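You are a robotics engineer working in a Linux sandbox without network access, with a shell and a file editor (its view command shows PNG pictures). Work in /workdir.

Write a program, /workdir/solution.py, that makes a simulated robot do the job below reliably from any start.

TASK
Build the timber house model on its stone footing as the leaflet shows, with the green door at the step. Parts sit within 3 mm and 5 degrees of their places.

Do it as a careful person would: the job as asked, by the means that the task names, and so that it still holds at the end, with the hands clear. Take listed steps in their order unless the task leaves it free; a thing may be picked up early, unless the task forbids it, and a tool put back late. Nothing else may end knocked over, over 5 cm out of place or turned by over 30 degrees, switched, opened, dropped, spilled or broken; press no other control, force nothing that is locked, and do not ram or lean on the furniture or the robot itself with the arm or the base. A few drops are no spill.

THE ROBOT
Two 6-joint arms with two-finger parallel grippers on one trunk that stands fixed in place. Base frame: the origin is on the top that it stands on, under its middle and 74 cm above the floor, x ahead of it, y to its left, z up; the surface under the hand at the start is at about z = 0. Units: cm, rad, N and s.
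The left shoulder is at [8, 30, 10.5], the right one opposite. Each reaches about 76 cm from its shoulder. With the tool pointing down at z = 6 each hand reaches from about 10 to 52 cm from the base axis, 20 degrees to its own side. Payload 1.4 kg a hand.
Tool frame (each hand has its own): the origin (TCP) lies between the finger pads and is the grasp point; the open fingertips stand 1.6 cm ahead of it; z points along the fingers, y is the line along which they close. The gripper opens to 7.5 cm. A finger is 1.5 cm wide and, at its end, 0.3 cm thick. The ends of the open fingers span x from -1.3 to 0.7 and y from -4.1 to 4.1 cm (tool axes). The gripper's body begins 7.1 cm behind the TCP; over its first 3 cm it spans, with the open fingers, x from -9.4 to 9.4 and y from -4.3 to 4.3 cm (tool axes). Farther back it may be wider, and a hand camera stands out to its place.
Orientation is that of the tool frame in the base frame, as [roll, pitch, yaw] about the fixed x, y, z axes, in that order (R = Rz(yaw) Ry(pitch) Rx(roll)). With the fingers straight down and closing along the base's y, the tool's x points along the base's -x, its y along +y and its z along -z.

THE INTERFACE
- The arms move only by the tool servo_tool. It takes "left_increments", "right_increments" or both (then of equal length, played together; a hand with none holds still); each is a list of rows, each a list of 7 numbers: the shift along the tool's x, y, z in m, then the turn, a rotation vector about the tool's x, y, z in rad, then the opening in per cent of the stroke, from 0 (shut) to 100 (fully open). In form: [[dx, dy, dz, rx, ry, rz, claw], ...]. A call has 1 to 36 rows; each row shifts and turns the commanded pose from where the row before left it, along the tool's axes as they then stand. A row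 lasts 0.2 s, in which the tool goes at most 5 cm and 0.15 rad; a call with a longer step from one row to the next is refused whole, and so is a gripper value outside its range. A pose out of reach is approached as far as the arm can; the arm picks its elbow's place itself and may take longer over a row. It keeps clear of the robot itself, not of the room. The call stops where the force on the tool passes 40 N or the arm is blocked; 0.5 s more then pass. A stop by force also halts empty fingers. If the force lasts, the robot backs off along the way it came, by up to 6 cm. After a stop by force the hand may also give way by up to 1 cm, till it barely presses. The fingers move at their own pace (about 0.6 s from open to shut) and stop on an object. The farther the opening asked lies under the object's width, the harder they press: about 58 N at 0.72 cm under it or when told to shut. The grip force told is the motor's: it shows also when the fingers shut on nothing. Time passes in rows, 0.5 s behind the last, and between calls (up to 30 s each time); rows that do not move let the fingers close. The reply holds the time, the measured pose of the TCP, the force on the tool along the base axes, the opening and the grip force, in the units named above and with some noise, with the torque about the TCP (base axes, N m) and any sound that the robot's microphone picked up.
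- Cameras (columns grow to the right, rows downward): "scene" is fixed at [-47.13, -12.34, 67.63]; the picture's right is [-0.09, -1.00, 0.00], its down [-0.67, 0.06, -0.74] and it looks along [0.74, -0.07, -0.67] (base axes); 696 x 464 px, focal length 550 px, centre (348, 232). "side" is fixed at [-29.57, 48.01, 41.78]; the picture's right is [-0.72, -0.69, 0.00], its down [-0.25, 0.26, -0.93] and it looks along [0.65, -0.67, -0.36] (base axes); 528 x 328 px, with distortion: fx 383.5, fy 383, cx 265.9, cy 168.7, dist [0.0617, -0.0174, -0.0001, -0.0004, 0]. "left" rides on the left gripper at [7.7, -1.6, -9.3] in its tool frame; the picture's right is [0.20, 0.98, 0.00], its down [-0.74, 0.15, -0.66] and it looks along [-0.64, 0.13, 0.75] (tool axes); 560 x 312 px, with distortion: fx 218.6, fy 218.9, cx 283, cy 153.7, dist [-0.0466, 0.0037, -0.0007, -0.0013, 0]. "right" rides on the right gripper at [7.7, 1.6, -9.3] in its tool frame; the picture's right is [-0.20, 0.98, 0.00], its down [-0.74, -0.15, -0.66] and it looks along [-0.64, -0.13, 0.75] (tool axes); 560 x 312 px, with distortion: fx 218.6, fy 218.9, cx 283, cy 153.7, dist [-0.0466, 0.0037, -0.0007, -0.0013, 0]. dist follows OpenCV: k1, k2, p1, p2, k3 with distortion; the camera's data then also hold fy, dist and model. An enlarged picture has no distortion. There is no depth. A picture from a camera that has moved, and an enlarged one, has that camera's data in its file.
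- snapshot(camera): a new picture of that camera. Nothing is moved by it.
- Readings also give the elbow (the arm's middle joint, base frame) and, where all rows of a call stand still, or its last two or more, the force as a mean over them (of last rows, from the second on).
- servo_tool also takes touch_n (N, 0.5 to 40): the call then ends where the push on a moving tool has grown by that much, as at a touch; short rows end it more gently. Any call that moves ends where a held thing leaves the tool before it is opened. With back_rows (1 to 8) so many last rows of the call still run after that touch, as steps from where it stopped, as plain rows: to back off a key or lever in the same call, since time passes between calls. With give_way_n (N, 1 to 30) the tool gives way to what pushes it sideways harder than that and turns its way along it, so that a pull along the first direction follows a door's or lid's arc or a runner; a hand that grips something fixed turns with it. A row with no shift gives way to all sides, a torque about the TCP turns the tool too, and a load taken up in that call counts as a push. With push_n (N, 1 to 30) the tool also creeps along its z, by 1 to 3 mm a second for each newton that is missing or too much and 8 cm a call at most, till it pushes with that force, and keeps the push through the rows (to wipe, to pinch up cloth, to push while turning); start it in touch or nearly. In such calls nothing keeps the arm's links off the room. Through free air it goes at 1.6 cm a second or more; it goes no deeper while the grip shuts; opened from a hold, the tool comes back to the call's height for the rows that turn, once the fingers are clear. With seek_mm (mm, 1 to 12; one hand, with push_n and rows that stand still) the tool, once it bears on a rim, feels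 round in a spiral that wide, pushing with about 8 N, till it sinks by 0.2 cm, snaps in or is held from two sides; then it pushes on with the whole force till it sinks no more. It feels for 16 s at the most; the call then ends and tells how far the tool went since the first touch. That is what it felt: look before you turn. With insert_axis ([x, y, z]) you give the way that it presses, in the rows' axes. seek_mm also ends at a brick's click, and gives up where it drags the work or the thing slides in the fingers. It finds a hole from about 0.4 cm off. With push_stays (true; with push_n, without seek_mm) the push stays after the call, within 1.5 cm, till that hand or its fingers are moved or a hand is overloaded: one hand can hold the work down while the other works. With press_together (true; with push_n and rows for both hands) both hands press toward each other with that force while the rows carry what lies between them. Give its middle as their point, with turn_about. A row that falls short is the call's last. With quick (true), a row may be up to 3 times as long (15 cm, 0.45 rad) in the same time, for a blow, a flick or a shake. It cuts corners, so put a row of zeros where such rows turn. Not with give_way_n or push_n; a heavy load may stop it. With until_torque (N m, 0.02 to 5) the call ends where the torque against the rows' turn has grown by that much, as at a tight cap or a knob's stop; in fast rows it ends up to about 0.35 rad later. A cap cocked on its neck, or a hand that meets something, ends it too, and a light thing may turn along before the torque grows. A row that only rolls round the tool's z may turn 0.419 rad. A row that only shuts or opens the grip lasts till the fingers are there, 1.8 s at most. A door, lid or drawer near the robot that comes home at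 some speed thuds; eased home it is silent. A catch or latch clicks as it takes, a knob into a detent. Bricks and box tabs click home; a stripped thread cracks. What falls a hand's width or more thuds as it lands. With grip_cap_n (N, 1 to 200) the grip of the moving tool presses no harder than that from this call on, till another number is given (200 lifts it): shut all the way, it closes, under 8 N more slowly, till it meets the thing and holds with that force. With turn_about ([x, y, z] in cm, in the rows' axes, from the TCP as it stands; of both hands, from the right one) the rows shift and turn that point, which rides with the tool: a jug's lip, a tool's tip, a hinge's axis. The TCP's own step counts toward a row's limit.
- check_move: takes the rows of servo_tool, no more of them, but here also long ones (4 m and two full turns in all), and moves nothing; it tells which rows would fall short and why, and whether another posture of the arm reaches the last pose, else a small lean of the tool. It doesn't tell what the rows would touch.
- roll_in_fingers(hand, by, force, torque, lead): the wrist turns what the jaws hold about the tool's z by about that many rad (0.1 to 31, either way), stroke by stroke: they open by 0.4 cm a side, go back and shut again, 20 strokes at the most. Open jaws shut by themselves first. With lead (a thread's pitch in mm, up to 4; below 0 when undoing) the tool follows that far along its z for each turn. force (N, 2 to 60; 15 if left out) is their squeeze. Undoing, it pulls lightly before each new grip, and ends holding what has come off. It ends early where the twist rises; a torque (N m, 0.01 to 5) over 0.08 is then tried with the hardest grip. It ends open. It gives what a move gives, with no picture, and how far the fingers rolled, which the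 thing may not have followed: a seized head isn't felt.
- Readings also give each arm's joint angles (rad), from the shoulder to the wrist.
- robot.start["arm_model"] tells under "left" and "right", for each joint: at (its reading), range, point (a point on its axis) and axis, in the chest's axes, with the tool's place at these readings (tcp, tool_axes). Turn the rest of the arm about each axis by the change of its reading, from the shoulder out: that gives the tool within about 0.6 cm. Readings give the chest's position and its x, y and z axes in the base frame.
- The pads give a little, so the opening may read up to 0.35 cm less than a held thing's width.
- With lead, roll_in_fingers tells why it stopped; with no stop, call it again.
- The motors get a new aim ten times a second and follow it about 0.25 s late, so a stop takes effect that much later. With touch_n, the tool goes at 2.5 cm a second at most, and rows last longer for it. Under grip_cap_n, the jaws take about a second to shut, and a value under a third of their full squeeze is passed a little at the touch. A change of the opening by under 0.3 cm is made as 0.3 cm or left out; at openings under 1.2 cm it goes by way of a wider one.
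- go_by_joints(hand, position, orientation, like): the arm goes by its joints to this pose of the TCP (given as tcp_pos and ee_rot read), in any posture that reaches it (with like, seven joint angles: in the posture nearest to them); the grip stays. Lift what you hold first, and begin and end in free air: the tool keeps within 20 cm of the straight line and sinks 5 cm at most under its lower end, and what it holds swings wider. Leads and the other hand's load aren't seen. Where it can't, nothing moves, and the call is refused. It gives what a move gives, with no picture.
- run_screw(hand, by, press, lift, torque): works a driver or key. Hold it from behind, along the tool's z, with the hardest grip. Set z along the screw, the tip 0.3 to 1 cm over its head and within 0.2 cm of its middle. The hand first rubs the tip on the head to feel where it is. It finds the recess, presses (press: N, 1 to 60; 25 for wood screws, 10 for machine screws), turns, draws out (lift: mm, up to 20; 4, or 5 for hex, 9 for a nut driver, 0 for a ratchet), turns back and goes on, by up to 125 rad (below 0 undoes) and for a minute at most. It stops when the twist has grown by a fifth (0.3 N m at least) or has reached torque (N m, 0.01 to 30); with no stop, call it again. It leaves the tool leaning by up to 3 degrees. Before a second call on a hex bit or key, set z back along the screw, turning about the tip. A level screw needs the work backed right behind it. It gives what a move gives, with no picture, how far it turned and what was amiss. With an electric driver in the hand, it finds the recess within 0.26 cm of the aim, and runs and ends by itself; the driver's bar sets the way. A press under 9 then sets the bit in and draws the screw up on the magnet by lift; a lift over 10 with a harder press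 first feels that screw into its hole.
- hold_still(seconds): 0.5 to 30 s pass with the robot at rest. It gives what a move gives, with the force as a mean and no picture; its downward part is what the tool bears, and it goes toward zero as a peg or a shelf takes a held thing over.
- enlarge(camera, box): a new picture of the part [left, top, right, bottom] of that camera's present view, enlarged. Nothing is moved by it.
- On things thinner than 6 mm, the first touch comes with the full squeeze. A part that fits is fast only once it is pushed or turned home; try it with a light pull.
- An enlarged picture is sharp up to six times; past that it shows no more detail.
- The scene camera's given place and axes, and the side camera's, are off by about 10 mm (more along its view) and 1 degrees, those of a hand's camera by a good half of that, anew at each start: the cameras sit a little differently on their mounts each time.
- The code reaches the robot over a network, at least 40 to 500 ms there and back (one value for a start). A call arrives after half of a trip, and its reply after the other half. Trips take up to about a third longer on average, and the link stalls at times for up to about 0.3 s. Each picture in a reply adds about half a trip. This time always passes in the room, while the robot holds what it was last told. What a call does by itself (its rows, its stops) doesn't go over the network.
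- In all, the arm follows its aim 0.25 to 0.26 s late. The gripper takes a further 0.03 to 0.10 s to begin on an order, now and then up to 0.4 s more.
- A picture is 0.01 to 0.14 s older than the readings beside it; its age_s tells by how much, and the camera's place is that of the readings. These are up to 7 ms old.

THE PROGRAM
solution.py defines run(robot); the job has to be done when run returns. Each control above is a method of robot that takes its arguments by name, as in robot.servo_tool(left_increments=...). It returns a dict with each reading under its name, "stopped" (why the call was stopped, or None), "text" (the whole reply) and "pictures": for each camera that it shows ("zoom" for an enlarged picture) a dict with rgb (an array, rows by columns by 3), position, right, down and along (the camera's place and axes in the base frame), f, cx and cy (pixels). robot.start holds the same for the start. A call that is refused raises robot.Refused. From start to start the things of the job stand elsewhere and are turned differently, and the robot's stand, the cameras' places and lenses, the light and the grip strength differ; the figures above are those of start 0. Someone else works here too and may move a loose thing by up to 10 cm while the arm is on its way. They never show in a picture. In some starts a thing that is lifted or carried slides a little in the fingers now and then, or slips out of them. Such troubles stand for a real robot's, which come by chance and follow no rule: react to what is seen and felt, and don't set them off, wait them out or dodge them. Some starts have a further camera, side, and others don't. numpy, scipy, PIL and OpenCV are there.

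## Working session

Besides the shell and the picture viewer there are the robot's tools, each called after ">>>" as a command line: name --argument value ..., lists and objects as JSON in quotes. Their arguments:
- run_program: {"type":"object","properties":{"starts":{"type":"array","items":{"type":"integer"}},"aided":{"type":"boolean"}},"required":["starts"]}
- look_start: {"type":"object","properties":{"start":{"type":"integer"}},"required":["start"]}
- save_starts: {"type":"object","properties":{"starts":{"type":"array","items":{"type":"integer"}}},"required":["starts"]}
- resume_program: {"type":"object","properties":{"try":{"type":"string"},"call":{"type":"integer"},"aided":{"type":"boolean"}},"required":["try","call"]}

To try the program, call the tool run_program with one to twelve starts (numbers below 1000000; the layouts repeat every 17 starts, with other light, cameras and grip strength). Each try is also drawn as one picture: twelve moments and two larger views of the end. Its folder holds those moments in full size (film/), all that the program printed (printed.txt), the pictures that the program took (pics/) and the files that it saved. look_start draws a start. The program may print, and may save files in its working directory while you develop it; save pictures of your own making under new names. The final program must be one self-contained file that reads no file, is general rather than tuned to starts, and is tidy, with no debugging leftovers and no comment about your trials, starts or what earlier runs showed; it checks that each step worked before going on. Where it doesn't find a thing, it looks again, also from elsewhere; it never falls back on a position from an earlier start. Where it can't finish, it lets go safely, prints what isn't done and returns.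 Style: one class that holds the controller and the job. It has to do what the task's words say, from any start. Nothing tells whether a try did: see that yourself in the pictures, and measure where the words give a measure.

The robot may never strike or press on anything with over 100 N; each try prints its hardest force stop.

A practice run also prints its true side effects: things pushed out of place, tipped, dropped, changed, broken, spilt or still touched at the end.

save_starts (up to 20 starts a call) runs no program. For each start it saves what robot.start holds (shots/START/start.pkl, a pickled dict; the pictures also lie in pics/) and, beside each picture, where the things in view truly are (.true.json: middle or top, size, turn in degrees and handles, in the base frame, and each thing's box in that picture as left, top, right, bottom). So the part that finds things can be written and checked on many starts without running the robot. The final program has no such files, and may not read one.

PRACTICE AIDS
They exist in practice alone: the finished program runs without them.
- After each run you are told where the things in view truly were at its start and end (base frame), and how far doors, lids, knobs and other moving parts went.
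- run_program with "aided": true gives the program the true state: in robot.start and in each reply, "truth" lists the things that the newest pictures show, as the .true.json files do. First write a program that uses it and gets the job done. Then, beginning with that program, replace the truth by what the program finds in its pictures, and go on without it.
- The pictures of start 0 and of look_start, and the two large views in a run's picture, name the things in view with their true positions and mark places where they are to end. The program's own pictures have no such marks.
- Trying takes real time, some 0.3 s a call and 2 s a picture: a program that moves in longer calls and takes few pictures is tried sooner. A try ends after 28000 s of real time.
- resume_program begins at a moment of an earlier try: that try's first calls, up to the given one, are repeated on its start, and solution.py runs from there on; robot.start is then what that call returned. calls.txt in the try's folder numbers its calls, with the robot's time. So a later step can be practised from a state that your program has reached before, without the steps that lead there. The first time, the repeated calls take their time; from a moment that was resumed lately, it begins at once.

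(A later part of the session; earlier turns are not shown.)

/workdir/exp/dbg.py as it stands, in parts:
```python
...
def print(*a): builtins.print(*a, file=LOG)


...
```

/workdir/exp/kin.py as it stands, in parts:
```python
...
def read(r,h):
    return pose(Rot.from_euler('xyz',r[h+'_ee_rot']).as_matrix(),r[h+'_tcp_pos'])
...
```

>>> run_program --starts '[1,3,5,7,8,10,13,15]' --aided true

```text
start 1: the program ran to its end; ended at 1505 s after 888 calls; force stops 0; side effects: none; picture: runs/027_start1/film.png
truly, at the start (base frame, cm): stone footing middle [39.0, 16.9, 1.3], turned -84.0 degrees; corner post middle [19.9, 22.0, 4.9], turned -87.0 degrees; corner post middle [16.4, 36.2, 4.9], turned -14.0 degrees; corner post middle [23.6, 40.5, 4.9], turned -120.0 degrees; corner post middle [28.9, 56.3, 4.9], turned 4.0 degrees; window wall middle [35.9, 37.7, 3.9], turned -25.0 degrees; end wall middle [33.6, 32.7, 3.9], turned -25.0 degrees; end wall middle [38.2, 42.7, 3.9], turned -25.0 degrees; door wall middle [40.6, 47.7, 3.9], turned -25.0 degrees; wall plate middle [13.9, 3.0, 0.5], turned -104.0 degrees; wall plate middle [21.9, -12.1, 0.5], turned -90.0 degrees; gable middle [37.8, 0.1, 2.3], turned -90.0 degrees; gable middle [37.3, -6.6, 2.3], turned -115.0 degrees; ridge beam middle [29.5, -8.0, 2.6], turned -90.0 degrees; roof middle [44.4, -20.6, 3.2], turned -88.0 degrees; chimney middle [26.6, -24.2, 1.5], turned -78.0 degrees
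truly, at the end (base frame, cm): stone footing middle [39.0, 16.9, 1.3], turned -84.0 degrees; corner post middle [19.9, 22.0, 4.9], turned -87.0 degrees; corner post middle [16.4, 36.2, 4.9], turned -14.0 degrees; corner post middle [23.6, 40.5, 4.9], turned -120.0 degrees; corner post middle [28.9, 56.3, 4.9], turned 4.0 degrees; window wall middle [35.9, 37.3, 3.9], turned -27.0 degrees; end wall middle [33.4, 32.4, 3.9], turned -27.0 degrees; end wall middle [23.9, 17.2, 3.3], turned 47.0 degrees; door wall middle [41.7, 46.7, 3.9], turned -28.0 degrees; wall plate middle [13.9, 3.2, 0.5], turned -104.0 degrees; wall plate middle [18.8, 49.8, 0.5], turned 3.0 degrees; gable middle [2.1, -9.7, 2.3], turned 114.0 degrees; gable middle [37.3, -6.6, 2.3], turned -115.0 degrees; ridge beam middle [20.9, 1.8, 2.6], turned 47.0 degrees; roof middle [23.6, -9.4, 3.2], turned -61.0 degrees; chimney middle [27.5, -28.1, 1.1], turned 95.0 degrees
plate:ok end wall:nodrop ridge beam:ok chimney:ok door wall:ok roof:ok gable:ok END troubles 2 call 888 clock 1505 cpu 331

start 3: the program ran to its end; ended at 1297 s after 768 calls; force stops 0; side effects: none; picture: runs/027_start3/film.png
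truly, at the start (base frame, cm): stone footing middle [35.0, 16.6, 1.3], turned -105.0 degrees; corner post middle [21.8, 31.1, 4.9], turned -75.0 degrees; corner post middle [25.2, 37.7, 4.9], turned -28.0 degrees; corner post middle [19.0, 46.4, 4.9], turned -94.0 degrees; corner post middle [21.9, 50.6, 4.9], turned -1.0 degrees; window wall middle [34.6, 38.4, 3.9], turned -7.0 degrees; end wall middle [33.9, 32.9, 3.9], turned -7.0 degrees; end wall middle [35.2, 43.9, 3.9], turned -7.0 degrees; door wall middle [35.8, 49.3, 3.9], turned -7.0 degrees; wall plate middle [9.1, 5.7, 0.5], turned -85.0 degrees; wall plate middle [16.8, -3.2, 0.5], turned -92.0 degrees; gable middle [39.4, -2.2, 2.3], turned -83.0 degrees; gable middle [41.4, -8.7, 2.3], turned -99.0 degrees; ridge beam middle [28.6, -7.8, 2.6], turned -94.0 degrees; roof middle [41.6, -24.7, 3.2], turned -112.0 degrees; chimney middle [23.7, -13.4, 1.5], turned -56.0 degrees
truly, at the end (base frame, cm): stone footing middle [35.0, 16.6, 1.3], turned -105.0 degrees; corner post middle [21.8, 31.1, 4.9], turned -75.0 degrees; corner post middle [25.2, 37.7, 4.9], turned -28.0 degrees; corner post middle [19.0, 46.4, 4.9], turned -94.0 degrees; corner post middle [21.9, 50.6, 4.9], turned -1.0 degrees; window wall middle [17.2, 10.0, 3.3], turned -128.0 degrees; end wall middle [33.9, 33.0, 3.9], turned -7.0 degrees; end wall middle [13.8, -2.7, 3.3], turned -81.0 degrees; door wall middle [35.8, 49.3, 3.9], turned -7.0 degrees; wall plate middle [9.1, 5.7, 0.5], turned -85.0 degrees; wall plate middle [11.6, -10.3, 0.5], turned -31.0 degrees; gable middle [23.3, 1.3, 2.3], turned 177.0 degrees; gable middle [40.9, -8.2, 2.3], turned -100.0 degrees; ridge beam middle [28.5, -36.5, 0.6], turned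 -172.0 degrees; roof middle [30.5, -18.8, 3.2], turned -52.0 degrees; chimney middle [25.0, -13.0, 1.5], turned 52.0 degrees
roof:ok window wall:ok gable:ok chimney:FAIL ridge beam:ok plate:ok end wall:ok END troubles 2 call 768 clock 1296 cpu 375

start 5: the program ran to its end; ended at 1466 s after 743 calls; force stops 0; side effects: none; picture: runs/027_start5/film.png
truly, at the start (base frame, cm): stone footing middle [35.6, 12.7, 1.3], turned -93.0 degrees; corner post middle [20.6, 30.3, 4.9], turned -70.0 degrees; corner post middle [35.2, 26.2, 4.9], turned 18.0 degrees; corner post middle [26.2, 39.1, 4.9], turned -106.0 degrees; corner post middle [27.9, 56.0, 4.9], turned 17.0 degrees; window wall middle [37.8, 41.6, 3.9], turned -8.0 degrees; end wall middle [37.1, 36.1, 3.9], turned -8.0 degrees; end wall middle [38.5, 47.0, 3.9], turned -8.0 degrees; door wall middle [39.3, 52.5, 3.9], turned -8.0 degrees; wall plate middle [20.1, 5.9, 0.5], turned -93.0 degrees; wall plate middle [24.7, -8.0, 0.5], turned -90.0 degrees; gable middle [38.8, -1.6, 2.3], turned -99.0 degrees; gable middle [40.5, -6.5, 2.3], turned -90.0 degrees; ridge beam middle [28.8, -9.8, 2.6], turned -84.0 degrees; roof middle [48.9, -20.4, 3.2], turned -102.0 degrees; chimney middle [28.4, -22.3, 1.5], turned -79.0 degrees
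truly, at the end (base frame, cm): stone footing middle [35.6, 12.7, 1.3], turned -93.0 degrees; corner post middle [20.6, 30.3, 4.9], turned -70.0 degrees; corner post middle [35.2, 26.2, 4.9], turned 18.0 degrees; corner post middle [26.2, 39.1, 4.9], turned -106.0 degrees; corner post middle [27.9, 56.0, 4.9], turned 17.0 degrees; window wall middle [13.8, 9.9, 3.3], turned 68.0 degrees; end wall middle [43.6, 33.5, 1.6], turned 50.0 degrees; end wall middle [38.5, 47.0, 3.9], turned -8.0 degrees; door wall middle [39.3, 52.5, 3.9], turned -8.0 degrees; wall plate middle [22.1, 15.2, 0.5], turned 59.0 degrees; wall plate middle [24.7, -8.0, 0.5], turned -90.0 degrees; gable middle [21.1, 47.0, 2.3], turned -36.0 degrees; gable middle [40.5, -6.5, 2.3], turned -90.0 degrees; ridge beam middle [15.9, -2.3, 2.6], turned -56.0 degrees; roof middle [37.4, -14.5, 8.6], turned 138.0 degrees; chimney middle [13.5, -9.4, 1.5], turned -35.0 degrees
chimney:ok roof:ok window wall:ok end wall:FAIL plate:ok gable:nodrop ridge beam:ok END troubles 2 call 743 clock 1463 cpu 335

start 7: the program ran to its end; ended at 1888 s after 849 calls; force stops 0; side effects: none; picture: runs/027_start7/film.png
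truly, at the start (base frame, cm): stone footing middle [33.9, 15.8, 1.3], turned -86.0 degrees; corner post middle [19.5, 28.4, 4.9], turned -54.0 degrees; corner post middle [29.3, 43.5, 4.9], turned -26.0 degrees; corner post middle [20.9, 41.5, 4.9], turned -93.0 degrees; corner post middle [26.1, 54.1, 4.9], turned 8.0 degrees; window wall middle [38.8, 42.7, 3.9], turned 4.0 degrees; end wall middle [39.1, 37.2, 3.9], turned 4.0 degrees; end wall middle [38.4, 48.2, 3.9], turned 4.0 degrees; door wall middle [38.0, 53.7, 3.9], turned 4.0 degrees; wall plate middle [19.7, -0.2, 0.5], turned -90.0 degrees; wall plate middle [24.4, -7.2, 0.5], turned -89.0 degrees; gable middle [41.2, -0.6, 2.3], turned -95.0 degrees; gable middle [41.1, -6.7, 2.3], turned -86.0 degrees; ridge beam middle [31.0, -9.5, 2.6], turned -83.0 degrees; roof middle [44.8, -21.5, 3.2], turned -73.0 degrees; chimney middle [30.2, -26.3, 1.5], turned -75.0 degrees
truly, at the end (base frame, cm): stone footing middle [33.9, 15.8, 1.3], turned -86.0 degrees; corner post middle [19.5, 28.4, 4.9], turned -54.0 degrees; corner post middle [29.3, 43.6, 4.9], turned -25.0 degrees; corner post middle [20.9, 41.5, 4.9], turned -93.0 degrees; corner post middle [26.1, 54.1, 4.9], turned 8.0 degrees; window wall middle [38.3, 45.9, 3.9], turned 1.0 degrees; end wall middle [38.9, 38.2, 2.4], turned 3.0 degrees; end wall middle [38.2, 51.4, 3.9], turned 1.0 degrees; door wall middle [53.8, -25.4, 3.3], turned 71.0 degrees; wall plate middle [19.0, 12.8, 0.5], turned -68.0 degrees; wall plate middle [24.4, -7.2, 0.5], turned -89.0 degrees; gable middle [41.2, -0.6, 2.3], turned -95.0 degrees; gable middle [30.1, 39.9, 1.0], turned 81.0 degrees; ridge beam middle [31.3, -30.2, 2.6], turned 180.0 degrees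; roof middle [35.1, 29.0, 4.2], turned -6.0 degrees; chimney middle [34.2, -8.9, 1.5], turned 2.0 degrees
ridge beam:ok roof:ok gable:ok door wall:ok plate:ok chimney:ok end wall:FAIL END troubles 3 call 849 clock 1888 cpu 421

start 8: the program ran to its end; ended at 1349 s after 783 calls; force stops 0; side effects: none; picture: runs/027_start8/film.png
truly, at the start (base frame, cm): stone footing middle [37.2, 15.1, 1.3], turned -85.0 degrees; corner post middle [34.5, 34.0, 4.9], turned -72.0 degrees; corner post middle [20.2, 27.1, 4.9], turned 6.0 degrees; corner post middle [20.3, 35.4, 4.9], turned -111.0 degrees; corner post middle [14.6, 39.4, 4.9], turned 16.0 degrees; window wall middle [44.0, 38.6, 3.9], turned 4.0 degrees; end wall middle [44.4, 33.2, 3.9], turned 4.0 degrees; end wall middle [43.6, 44.1, 3.9], turned 4.0 degrees; door wall middle [43.2, 49.6, 3.9], turned 4.0 degrees; wall plate middle [19.1, -0.8, 0.5], turned -81.0 degrees; wall plate middle [24.5, -6.6, 0.5], turned -95.0 degrees; gable middle [40.1, 0.6, 2.3], turned -96.0 degrees; gable middle [38.8, -8.1, 2.3], turned -56.0 degrees; ridge beam middle [29.6, -8.6, 2.6], turned -100.0 degrees; roof middle [41.6, -22.6, 3.2], turned -88.0 degrees; chimney middle [22.4, -22.0, 1.5], turned -110.0 degrees
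truly, at the end (base frame, cm): stone footing middle [37.2, 15.1, 1.3], turned -85.0 degrees; corner post middle [34.5, 34.0, 4.9], turned -72.0 degrees; corner post middle [20.2, 27.1, 4.9], turned 6.0 degrees; corner post middle [20.3, 35.4, 4.9], turned -111.0 degrees; corner post middle [14.6, 39.4, 4.9], turned 16.0 degrees; window wall middle [44.0, 38.6, 3.9], turned 4.0 degrees; end wall middle [44.4, 33.1, 3.9], turned 4.0 degrees; end wall middle [43.6, 44.1, 3.9], turned 4.0 degrees; door wall middle [24.1, -18.6, 3.3], turned 149.0 degrees; wall plate middle [32.0, -30.0, 0.5], turned 180.0 degrees; wall plate middle [11.0, -4.3, 0.5], turned -109.0 degrees; gable middle [23.4, -7.5, 2.3], turned -161.0 degrees; gable middle [38.3, -8.9, 2.3], turned -60.0 degrees; ridge beam middle [11.2, -8.6, 2.6], turned -109.0 degrees; roof middle [35.8, 31.0, 8.6], turned -125.0 degrees; chimney middle [23.4, 13.5, 1.1], turned -67.0 degrees
chimney:ok roof:ok end wall:FAIL ridge beam:ok gable:ok plate:ok door wall:ok END troubles 4 call 783 clock 1348 cpu 370

start 10: the program ran to its end; ended at 1359 s after 803 calls; force stops 0; side effects: none; picture: runs/027_start10/film.png
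truly, at the start (base frame, cm): stone footing middle [36.2, 15.8, 1.3], turned -56.0 degrees; corner post middle [29.0, 33.2, 4.9], turned -80.0 degrees; corner post middle [23.0, 34.8, 4.9], turned -15.0 degrees; corner post middle [28.6, 41.6, 4.9], turned -60.0 degrees; corner post middle [13.0, 47.0, 4.9], turned -27.0 degrees; window wall middle [37.3, 42.2, 3.9], turned 2.0 degrees; end wall middle [37.5, 36.7, 3.9], turned 2.0 degrees; end wall middle [37.2, 47.7, 3.9], turned 2.0 degrees; door wall middle [37.0, 53.2, 3.9], turned 2.0 degrees; wall plate middle [15.0, -0.6, 0.5], turned -104.0 degrees; wall plate middle [22.4, -6.7, 0.5], turned -101.0 degrees; gable middle [37.9, -2.3, 2.3], turned -90.0 degrees; gable middle [37.7, -8.6, 2.3], turned -90.0 degrees; ridge beam middle [28.7, -9.2, 2.6], turned -85.0 degrees; roof middle [46.9, -23.2, 3.2], turned -66.0 degrees; chimney middle [18.0, -22.6, 1.5], turned -118.0 degrees
truly, at the end (base frame, cm): stone footing middle [36.2, 15.8, 1.3], turned -56.0 degrees; corner post middle [27.2, 38.8, 1.0], turned -157.0 degrees; corner post middle [21.6, 29.6, 1.0], turned -16.0 degrees; corner post middle [28.6, 41.6, 4.9], turned -60.0 degrees; corner post middle [13.0, 47.0, 4.9], turned -27.0 degrees; window wall middle [37.3, 42.1, 3.9], turned 2.0 degrees; end wall middle [32.4, 30.3, 0.3], turned 26.0 degrees; end wall middle [37.2, 47.6, 3.9], turned 2.0 degrees; door wall middle [24.8, -1.6, 3.3], turned -93.0 degrees; wall plate middle [15.0, -0.6, 0.5], turned -104.0 degrees; wall plate middle [18.5, 11.2, 0.5], turned 6.0 degrees; gable middle [37.9, -2.3, 2.3], turned -90.0 degrees; gable middle [22.1, -13.2, 2.3], turned -158.0 degrees; ridge beam middle [46.1, 32.7, 2.6], turned -102.0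 degrees; roof middle [31.9, 30.1, 5.3], turned 1.0 degrees; chimney middle [34.3, -41.1, 1.1], turned 99.0 degrees
chimney:ok end wall:FAIL plate:ok door wall:ok ridge beam:ok gable:ok roof:ok END troubles 2 call 803 clock 1358 cpu 322

start 13: the program ran to its end; ended at 1683 s after 944 calls; force stops 0; side effects: none; picture: runs/027_start13/film.png
truly, at the start (base frame, cm): stone footing middle [37.9, 17.7, 1.3], turned -98.0 degrees; corner post middle [23.1, 25.1, 4.9], turned -96.0 degrees; corner post middle [20.8, 31.6, 4.9], turned -15.0 degrees; corner post middle [27.4, 46.5, 4.9], turned -97.0 degrees; corner post middle [20.8, 38.2, 4.9], turned -10.0 degrees; window wall middle [39.1, 42.2, 3.9], turned -2.0 degrees; end wall middle [38.9, 36.7, 3.9], turned -2.0 degrees; end wall middle [39.3, 47.7, 3.9], turned -2.0 degrees; door wall middle [39.5, 53.2, 3.9], turned -2.0 degrees; wall plate middle [18.3, -13.1, 0.5], turned -89.0 degrees; wall plate middle [26.3, -6.4, 0.5], turned -82.0 degrees; gable middle [40.9, -0.2, 2.3], turned -84.0 degrees; gable middle [39.0, -6.0, 2.3], turned -105.0 degrees; ridge beam middle [30.7, -4.7, 2.6], turned -90.0 degrees; roof middle [45.7, -20.5, 3.2], turned -87.0 degrees; chimney middle [32.7, -25.9, 1.5], turned -124.0 degrees
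truly, at the end (base frame, cm): stone footing middle [37.9, 17.7, 1.3], turned -98.0 degrees; corner post middle [23.1, 25.1, 4.9], turned -96.0 degrees; corner post middle [20.8, 31.6, 4.9], turned -15.0 degrees; corner post middle [27.4, 46.5, 4.9], turned -97.0 degrees; corner post middle [20.8, 38.2, 4.9], turned -10.0 degrees; window wall middle [18.8, 14.0, 3.3], turned -102.0 degrees; end wall middle [38.9, 36.7, 3.9], turned -2.0 degrees; end wall middle [24.0, 15.2, 3.3], turned 49.0 degrees; door wall middle [39.5, 53.2, 3.9], turned -2.0 degrees; wall plate middle [14.6, -10.1, 0.5], turned 37.0 degrees; wall plate middle [25.9, -6.5, 0.5], turned -76.0 degrees; gable middle [41.5, -0.1, 2.3], turned -85.0 degrees; gable middle [17.6, 1.7, 2.3], turned 138.0 degrees; ridge beam middle [31.3, 29.8, 2.6], turned 180.0 degrees; roof middle [29.6, -6.7, 4.1], turned 162.0 degrees; chimney middle [30.3, -22.8, 1.1], turned -5.0 degrees
chimney:ok gable:ok window wall:ok plate:ok ridge beam:ok end wall:ok roof:ok END troubles 2 call 944 clock 1683 cpu 487

start 15: the program ran to its end; ended at 1391 s after 742 calls; force stops 0; side effects: none; picture: runs/027_start15/film.png
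truly, at the start (base frame, cm): stone footing middle [40.3, -2.6, 1.3], turned -90.0 degrees; corner post middle [21.6, 13.8, 4.9], turned -104.0 degrees; corner post middle [22.9, 18.8, 4.9], turned 31.0 degrees; corner post middle [13.1, 18.6, 4.9], turned -112.0 degrees; corner post middle [18.9, 32.2, 4.9], turned 7.0 degrees; window wall middle [40.9, 20.2, 3.9], turned -13.0 degrees; end wall middle [39.7, 14.9, 3.9], turned -13.0 degrees; end wall middle [42.2, 25.6, 3.9], turned -13.0 degrees; door wall middle [43.5, 30.9, 3.9], turned -13.0 degrees; wall plate middle [20.0, -18.7, 0.5], turned -97.0 degrees; wall plate middle [24.7, -28.0, 0.5], turned -90.0 degrees; gable middle [39.3, -21.8, 2.3], turned -81.0 degrees; gable middle [39.1, -28.2, 2.3], turned -94.0 degrees; ridge beam middle [30.0, -26.1, 2.6], turned -88.0 degrees; roof middle [45.1, -41.4, 3.2], turned -78.0 degrees; chimney middle [30.9, -38.2, 1.5], turned -111.0 degrees
truly, at the end (base frame, cm): stone footing middle [40.3, -2.6, 1.3], turned -90.0 degrees; corner post middle [21.6, 13.8, 4.9], turned -104.0 degrees; corner post middle [22.9, 18.8, 4.9], turned 31.0 degrees; corner post middle [13.1, 18.6, 4.9], turned -112.0 degrees; corner post middle [18.9, 32.2, 4.9], turned 7.0 degrees; window wall middle [40.8, 20.1, 3.9], turned -14.0 degrees; end wall middle [22.8, 5.9, 3.3], turned 23.0 degrees; end wall middle [42.2, 25.8, 3.9], turned -14.0 degrees; door wall middle [42.9, 22.5, 4.5], turned -14.0 degrees; wall plate middle [20.0, -18.7, 0.5], turned -97.0 degrees; wall plate middle [11.6, 3.0, 0.5], turned 110.0 degrees; gable middle [39.1, -21.8, 2.3], turned -81.0 degrees; gable middle [10.9, -10.0, 2.3], turned -92.0 degrees; ridge beam middle [32.1, 29.3, 3.4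], turned -179.0 degrees; roof middle [36.2, -30.0, 3.2], turned 73.0 degrees; chimney middle [18.8, -3.3, 1.5], turned -10.0 degrees
end wall:ok chimney:ok gable:ok ridge beam:ok door wall:ok roof:ok plate:ok END troubles 2 call 742 clock 1390 cpu 324
```

```bash
cd /workdir; cat > sumdrop <<'E'
#!/usr/bin/env python3
import sys,re
for run in sys.argv[1:]:
    t=open('/workdir/runs/%s/log.txt'%run).read(); print('==',run)
    for ev in t.split('#########')[1:]:
        out=[]
        for l in ev.split('\n'):
            if l.startswith('DROP'): out.append('DROP z%s'%l.split()[-1].strip(']'))
            elif l.startswith('   ->'): m=re.findall(r'\[([^\]]*)\]',l); out.append('%s(%s|%s)'%('found' if 'True' in l else 'LOST',m[0].split()[2],' '.join(m[1].split())))
            elif l.startswith('REVIEW'): out.append('R:'+l.split()[1])
            elif l.startswith('PLAN'): out.append(('P' if 'pick' in l else 'H' if 'HANDOVER' in l else 'D' if 'direct' in l else 'S')+('m' if 'MAKESHIFT' in l else ''))
            elif l.startswith('TROUBLE') and 'dropped' not in l: out.append('!'+l[8:50].strip())
            elif l.startswith('VERDICT'): out.append(l.split()[-1])
        print('  ',ev.split('\n')[0].strip(),' '.join(out[1:]))
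E
chmod +x sumdrop; ./sumdrop $(ls runs | grep 027_)
```

```text
== 027_start1
   plate 9 D DROP z5.3 R:plate found(0.|-0. 0. 1.) R:leaflet LOST(-0.|0. -0. 1.) P D ok
   end wall 20 LOST(-0.|0. -0. 1.) P D nodrop
   ridge beam 3 DROP z2.3 D ok
   chimney 14 D DROP z11.7 R:chimney found(1.1|0. -1. 0.) P D ok
   door wall 5 DROP z3.5 D ok
   roof 7 DROP z2.7 R:roof found(0.|0. -0. 1.) R:leaflet LOST(-0.|0. -0. 1.) R:door found(0.5|0. 0. 1.) P D ok
   gable 4 found(-0.|-0. -0. 1.) R:leaflet LOST(-0.|0. -0. 1.) P DROP z2.4 R:leaflet LOST(-0.|0. -0. 1.) R:gable found(-0.|0. 0. 1.) P D ok
== 027_start10
   chimney 13 D DROP z10.2 R:chimney found(1.1|-0. 1. -0.) P S P D ok
   end wall 11 D DROP z7.5 R:end found(0.3|-0. 1. 0.) !no grasp brings the end wall to its place !no grasp brings the end wall to its place FAIL
   plate 9 D DROP z6.3 R:plate found(0.|0. 0. 1.) R:post found(1.|1. 0. -0.) P !the plate is not where it was R:plate found(-0.|0. 0. 1.) P D ok
   door wall 9 D DROP z6.2 R:door found(2.1|0. 0.01 1.) P D ok
   ridge beam 7 DROP z4.8 R:ridge found(0.|0. 0. 1.) P D ok
   gable 10 D DROP z6.6 R:gable found(-0.|0. 0. 1.) P D ok
   roof 13 D DROP z12.5 R:roof found(-0.|0. -0. 1.) P D ok
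== 027_start13
   chimney 21 !the chimney is not gripped R:chimney found(-0.|0. -0. 1.) P D DROP z17.6 R:chimney found(1.1|-0. 1. -0.) P D ok
   gable 16 D DROP z11.9 R:gable found(2.|0.01 -0. 1.) P D ok
   window wall 15 D DROP z11.3 R:window found(-0.|0. 0. 1.) P D ok
   plate 10 D DROP z5.3 R:plate found(0.|-0. -0. 1.) P S P D ok
   ridge beam 14 D DROP z R:ridge found(0.8|-0.07 -0.03 1.) P D ok
   end wall 15 D DROP z11.5 R:end found(2.2|0. 1. 0.) Pm Hm H D ok
   roof 12 found(0.|0. 0. 1.) R:ridge found(0.|0. 0. 1.) P D DROP z5.6 R:roof found(-0.|0. 0. 1.) P D ok
== 027_start15
   end wall 7 DROP z4.2 R:end found(0.5|0. 0. 1.) P D ok
   chimney 7 DROP z3.3 R:chimney found(0.|0. 0. 1.) P D ok
   gable 7 DROP z3.6 R:gable found(-0.|-0. 0. 1.) P D ok
   ridge beam 15 D DROP z R:ridge found(1.5|0.13 0.99 -0.) Pm Hm D ok
   door wall 9 D DROP z4.7 D ok
   roof 9 found(0.7|0.14 -0.01 0.99) P D DROP z3.7 R:roof found(-0.|-0. 0. 1.) P D ok
   plate 6 DROP z3.1 R:plate found(0.|0. -0. 1.) P D ok
== 027_start3
   roof 11 D DROP z R:roof found(0.5|-0.06 0. 1.) P D ok
   window wall 8 found(-0.|-0. 0. 1.) P DROP z5.6 R:window found(0.5|-0. -0. 1.) P D ok
   gable 5 DROP z R:gable found(-0.|-0. 0. 1.) P D ok
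   chimney 3 !no grasp brings the chimney to its place !no grasp brings the chimney to its place FAIL
   ridge beam 16 S DROP z6.1 R:ridge found(0.5|-0.01 1. -0.03) Pm Hm D ok
   plate 4 found(-0.|-0. -0. 1.) P DROP z2.1 R:plate found(0.|0. -0. 1.) P D ok
   end wall 15 D DROP z11.5 R:end found(2.|0. -0. 1.) P D ok
== 027_start5
   chimney 5 DROP z2.8 R:chimney found(0.|0. 0. 1.) P D ok
   roof 20 D !the right arm has no free way D DROP z20.5 R:roof found(1.1|0. -0.14 0.99) P D ok
   window wall 13 D DROP z9.8 R:window found(0.3|-0. 1. -0.) Pm Hm D ok
   end wall 11 D DROP z8.2 R:end found(0.2|0. 0.9 0.43) !no grasp brings the end wall to its place !no grasp brings the end wall to its place FAIL
   plate 15 D DROP z4.7 R:plate found(0.|0. -0. 1.) P D ok
   gable 21 D nodrop
   ridge beam 6 DROP z3.9 R:ridge found(-0.|-0. -0. 1.) P D ok
== 027_start7
   ridge beam 17 D DROP z12.8 R:ridge found(2.|-0. -0.01 1.) P D ok
   roof 3 DROP z1.9 R:roof found(0.|-0. -0. 1.) P D ok
   gable 13 D DROP z11.1 R:ridge found(0.4|-0.03 -0.02 1.) R:gable found(-0.|0. 0. 1.) P D ok
   door wall 12 !the left arm was stopped: it fell short P !the door wall is not where it was R:roof found(2.|-0. 0.01 1.) R:rack found(-0.|-0. 0. 1.) R:end found(0.6|0. 0. 1.) R:window found(0.6|-0. 0. 1.) R:end found(0.8|-0.01 -0.08 1.) R:door found(0.6|0. 0. 1.) R:gable found(4.2|0.14 -0.37 -0.92) P D DROP z R:door found(2.5|-0. -1. -0.) Pm Hm D ok
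   plate 10 found(0.6|0. -0.06 1.) R:gable found(1.5|-0.97 -0.05 -0.25) P D DROP z2.7 R:plate found(0.|-0. -0. 1.) R:door found(0.|0. 0. 1.) P D ok
   chimney 4 found(0.9|-0. -0.14 0.99) P !the left arm was stopped: it fell short P DROP z2.4 D ok
   end wall 9 D DROP z5.1 R:end found(1.6|0.01 -0.98 0.21) !no grasp brings the end wall to its place !no grasp brings the end wall to its place FAIL
== 027_start8
   chimney 12 D DROP z7.2 R:chimney found(1.1|-0. 1. -0.) P D ok
   roof 18 !the roof is not where it was R:roof found(0.|-0. 0. 1.) P D DROP z14.7 R:roof found(1.|0.01 -0.14 0.99) P D ok
   end wall 15 found(-0.|-0. -0. 1.) !no grasp brings the end wall to its place !no grasp brings the end wall to its place !no grasp brings the end wall to its place FAIL
   ridge beam 4 DROP z2.8 D ok
   gable 4 found(0.|0. -0. 1.) R:plate found(-0.|-0. 0.01 1.) R:gable found(-0.|-0. 0. 1.) P DROP z2.5 R:gable found(-0.|0. 0. 1.) P D ok
   plate 3 DROP z1.9 R:plate found(0.|-0. 0. 1.) P H D ok
   door wall 16 D DROP z20.1 R:plate found(0.|-0. -0. 1.) R:door found(0.3|-0. 1. -0.) Pm Hm !the left arm has no free way Hm !the left arm has no free way Hm D ok
```

```bash
cd /workdir && grep -n -B12 -A22 "REVIEW leaflet" runs/027_start1/log.txt | head -60 | cut -c1-170; grep FOUND runs/027_start1/log.txt | cut -c1-260; grep -n "^leaflet" -A4 runs/027_start1/log.txt | head -8| cut -c1-200; echo; grep -n -B14 -A8 "fell short" runs/027_start7/log.txt | cut -c1-200
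```

```text
76-REVIEW plate [ 24.  -12.8   5.7]
77-   seek dump 1
78-plate [(0.65, [24.0, -12.9]), (0.56, [23.1, -12.9]), (0.19, [29.9, -9.0]), (0.12, [30.8, -9.5]), (0.11, [27.8, -6.9]), (0.1, [34.7, -2.1]), (0.09, [35.1, -3.1]), (0.09
79-      [d10] err [ 0.1  -0.05 -0.  ] yaw -0 tilt 0.0/0
80-       [ 24.  -12.9   0. ] (15.6, [(46.8, 0.78)])
81-      [d11] 
82-          (16.9, [(44.2, 0.83)])
83-      [d12] 
84-       [ 23.8 -12.8   0. ] (16.5, [(44.0, 0.83)])
85-      [d13] err [0.05 0.01 0.  ] yaw -0 tilt 0.0/0
86-   study plate 2 26.9 0.98
87-   -> True [ 23.8 -12.8   0. ] [-0.  0.  1.]
88:REVIEW leaflet [-7.5 22.4 -0. ]
89-   study leaflet 2 [] 0.0
90-   seek dump 2
91-leaflet [(0.1, [-7.7, 14.9])]
92-       [-7.7 14.9  0. ] (-0.0, [(5.8, 0.44)])
93-   study leaflet 3 [] 0.0
94-   seek dump 3
95-leaflet [(0.1, [-4.7, 14.9])]
96-       [-4.7 14.9  0. ] (-1.5, [(23.2, 0.39)])
97-   seek dump 4
98-leaflet [(0.14, [-7.7, 37.0]), (0.12, [-19.6, 29.6])]
99-       [-7.7 37.   0. ] (-14.6, [(40.8, 0.09)])
100-       [-19.6  29.6   0. ] (-4.6, [(26.1, 0.27)])
101-   seek dump 5
102-leaflet [(0.13, [-7.3, 36.0]), (0.11, [-19.1, 36.0]), (0.1, [7.5, 27.1])]
103-       [-7.3 36.   0. ] (-17.9, [(62.7, 0.16)])
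104-       [-19.1  36.    0. ] (-4.9, [(23.9, 0.24)])
105-       [ 7.5 27.1  0. ] (-22.5, [(74.5, 0.15)])
106-   -> False [-7.5 22.4 -0. ] [ 0. -0.  1.]
107-PLAN plate pick left 5.8 [ 23.8 -12.8   0. ] direct  
108-   doubt [('leaflet', 22, 0.09)]
109-      [d14 c216] err [ 0.07 -0.04  0.  ] yaw -0 tilt 0.0/0
110-   hover 25.8 0.96
--
122-      [d18 c236] err [-0.09 -0.07 -0.02] yaw 0 tilt 0.6/1
123-      [d19 c240] err [-0.11 -0.03 -0.04] yaw 0 tilt 0.6/1
124-   misfit [0.12 3.16 0.67] 87.5 0.85 [0.3 0.  0.6]
125-      steered 0.09 [ 3. -6. -1.  1.  3.  5.]
126-      [d20 c246] err [-0.07 -0.06 -0.04] yaw 0 tilt 0.5/1
127-   misfit [0.07 0.56 0.55] 81.3 0.85 [ 0.  -0.3  0.1]
128-      [d21 c251] err [-0.09  0.03 -0.07] yaw 1 tilt 0.7/1
129-   misfit [0.04 0.03 0.7 ] 67.6 0.85 [ 0.4 -0.1  3.6]
130-      [d22 c257] err [-0.1   0.03  0.  ] yaw 0 tilt 0.0/0
131-   released [-0.02 -0.03 -0.    0.   -0.   -0.  ] 86.1 0.87
132-######### end wall 20
133-=== call 257
134:REVIEW leaflet [-7.4 22.4 -0. ]
135-   CHECK 30 left hand would fall short: row 11 (row 11: joint 4 at its end (1 is at the shoulder); short by 2.2 cm and 0.122 rad; another posture of the arm reaches t
136-   study leaflet 2 [] -0.02
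137-   seek dump 6
138-leaflet [(0.14, [-6.1, 19.4])]
139-       [-6.1 19.4  0. ] (0.0, [(0.0, 0.0)])
140-   study leaflet 3 [] -0.02
141-   seek dump 7
142-leaflet [(0.14, [-6.1, 19.4])]
143-       [-6.1 19.4  0. ] (-2.9, [(20.3, 0.31)])
144-   CHECK 31 right hand would fall short: row 25, 26, 27, 28 (row 25: the arm would meet the other arm; short by 1.1 cm and 0.052 rad; another posture of the arm reach
145-   CHECK 26 right hand would fall short: row 5, 6 (row 5: the arm would meet the other arm; short by 3.5 cm and 0.07 rad; another posture of the arm reaches the last 
FOUND [('footing', [39.2, 16.0]), ('roof', [44.3, -21.5]), ('plate', [21.9, -12.9]), ('ridge beam', [29.5, -8.8]), ('plate', [14.0, 2.3]), ('leaflet', [-7.4, 22.4]), ('rack', [37.3, 39.3]), ('door wall', [40.9, 46.7]), ('end wall', [38.5, 41.8]), ('window wall
13:leaflet [(0.27, [65.9, 24.8]), (0.27, [67.4, 36.6]), (0.2, [-6.6, 23.3]), (0.19, [18.6, 47.0]), (0.19, [61.5, 57.4]), (0.08, [3.8, -16.6]), (0.07, [24.5, -18.1])]
14-       [65.9 24.8  0. ] (0.5, [(34.2, 0.46)])
15-       [67.4 36.6  0. ] (-3.9, [(38.6, 0.35)])
16-       [-6.6 23.3  0. ] (1.1, [(4.8, 0.67)])
17-          (1.2, [(4.9, 0.69)])
--
91:leaflet [(0.1, [-7.7, 14.9])]
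92-       [-7.7 14.9  0. ] (-0.0, [(5.8, 0.44)])

191-   picked -0.14 0.74 [0. 0. 1.]
192-      [d42 c359] err [0.06 0.01 0.05] yaw 0 tilt 0.2/0
193-=== call 359
194-PLAN gable place left 1.4 [37.6  3.2  4. ] direct  
195-VERDICT gable ok
196-   short [-0.   -0.76  2.55  0.42  0.01 -0.03] [-0.   -0.73  2.6   0.5   0.02 -0.03] clock: 839.6
197-left_tcp_pos: [31.68, 29.62, 12.3]
198-left_ee_rot: [-3.089, 0.935, -3.
199-######### door wall 12
200-=== call 365
201-PLAN door wall pick left 7.7 [36.9 53.5  0.6] direct  
202-   short [0.69 0.32 1.7  0.89 0.17 0.59] [0.7  0.28 1.59 0.9  0.24 0.57] clock: 850.9
203-left_tcp_pos: [34.6, 53.27, 5.91]
204-left_ee_rot: [-3.129, 0.283, -3.0
205:TROUBLE the left arm was stopped: it fell short
206-=== call 371
207-PLAN door wall pick left 5.7 [36.9 53.5  0.6] direct  
208-   doubt [('roof', 19, 0.1), ('rack', 36, 0.11), ('end wall', 18, 0.01), ('window wall', 48, 0.06), ('end wall', 30, 0.08), ('door wall', 29, 0.07), ('gable', 12, 0.02)]
209-      [d43 c377] err [-0.28 -3.03 -0.07] yaw 3 tilt 0.3/0
210-   hover 0.0 0.0
211-TROUBLE the door wall is not where it was
212-=== call 378
213-REVIEW roof [34.6 29.1  2.4]
--
491-       [33.3 30.6  8.6] (-9.3, [(28.6, 0.12)])
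492-      [d137] 
493-       [29.4 31.6  5.4] (-8.3, [(35.4, 0.22)])
494-      [d138] 
495-       [35.3 31.6  5.4] (-10.2, [(43.5, 0.22)])
496-      [d139] 
497-       [32.9 27.5  0.5] (24.3, [(51.5, 0.92)])
498-      [d140] err [-0.09  0.06 -0.1 ] yaw 1 tilt 7.9/8
499-   study roof 4 31.8 0.94
500-   -> True [34.  28.4  0.9] [-0.   -0.14  0.99]
501-PLAN chimney pick left 7.1 [ 29.4 -26.6   0. ] direct  
502-   short [-1.14  0.91  0.9   0.65  0.11  0.08] [-1.15  0.94  0.8   0.7   0.12  0.07] clock: 1689.5
503-left_tcp_pos: [29.8, -24.83, 5.5]
504-left_ee_rot: [-3.099, 0.691, 1.8
505:TROUBLE the left arm was stopped: it fell short
506-=== call 757
507-PLAN chimney pick right 5.8 [ 29.4 -26.6   0. ] direct  
508-      [d141 c765] err [ 0.15 -0.1  -0.01] yaw 0 tilt 0.0/0
509-   hover 9.8 0.62
510-      [d142 c766] err [ 0.15 -0.16 -0.01] yaw 0 tilt 0.0/0
511-   hover 14.7 0.37
512-      steered 0.18 [-1. -7.  4. -9.  3.  2.]
513-      [d143 c769] err [ 0.16 -0.17 -0.01] yaw 0 tilt 0.0/0
```

```bash
cd /workdir && ls && wc -l src/*.py exp/*.py && cat mk mkfinal && ls runs | tail -30
```

```text
dev.py
ed.py
exp
lg
mk
mkfinal
mont.py
pics
py
runs
shots
show
solution.py
src
start0
sumdrop
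v
   496 src/a_math.py
   180 src/b_pic.py
   298 src/c_filter.py
   258 src/d_move.py
   500 src/e_find.py
   170 src/f_plan.py
   304 src/g_job.py
    22 exp/body.py
    57 exp/cad0.py
    29 exp/cal0.py
    39 exp/cal1.py
    27 exp/cal2.py
     9 exp/cal3.py
    14 exp/cal4.py
    18 exp/cal5.py
    24 exp/col.py
   146 exp/dbg.py
    56 exp/drop.py
    57 exp/drv.py
    30 exp/e1.py
    10 exp/e10.py
    33 exp/e11.py
    17 exp/e2.py
    46 exp/e3.py
    16 exp/e4.py
    15 exp/e5.py
    17 exp/e6.py
    37 exp/e7.py
    34 exp/e8.py
    26 exp/e9.py
     4 exp/fin.py
    30 exp/fitcad.py
    31 exp/fitcad2.py
    17 exp/freecam.py
    15 exp/grip.py
    48 exp/kin.py
     7 exp/leaf.py
    20 exp/mast.py
    56 exp/refit.py
    40 exp/regress.py
     5 exp/scn.py
    12 exp/t.py
    24 exp/v1.py
   118 exp/vis0.py
  3412 total
#!/bin/bash
cd /workdir; cat src/*.py exp/dbg.py > solution.py; [ -n "$1" ] && cat exp/$1.py >> solution.py; python3 -m pyflakes solution.py 2>/dev/null; python3 -c "import ast;ast.parse(open('solution.py').read())"
#!/bin/bash
cd /workdir; cat src/*.py exp/fin.py | grep -v '# DEBUG' > solution.py; python3 -c "import ast;ast.parse(open('solution.py').read())"; awk 'length>120{print FILENAME": "FNR" "length}' solution.py
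019_start2
020_start2
021_start11
022_start11
022_start14
022_start17
022_start2
023_start11
024_start11
025_start51
025_start52
025_start55
025_start56
025_start57
025_start58
025_start60
025_start61
025_start62
025_start63
025_start64
025_start67
026_start2
027_start1
027_start10
027_start13
027_start15
027_start3
027_start5
027_start7
027_start8
```

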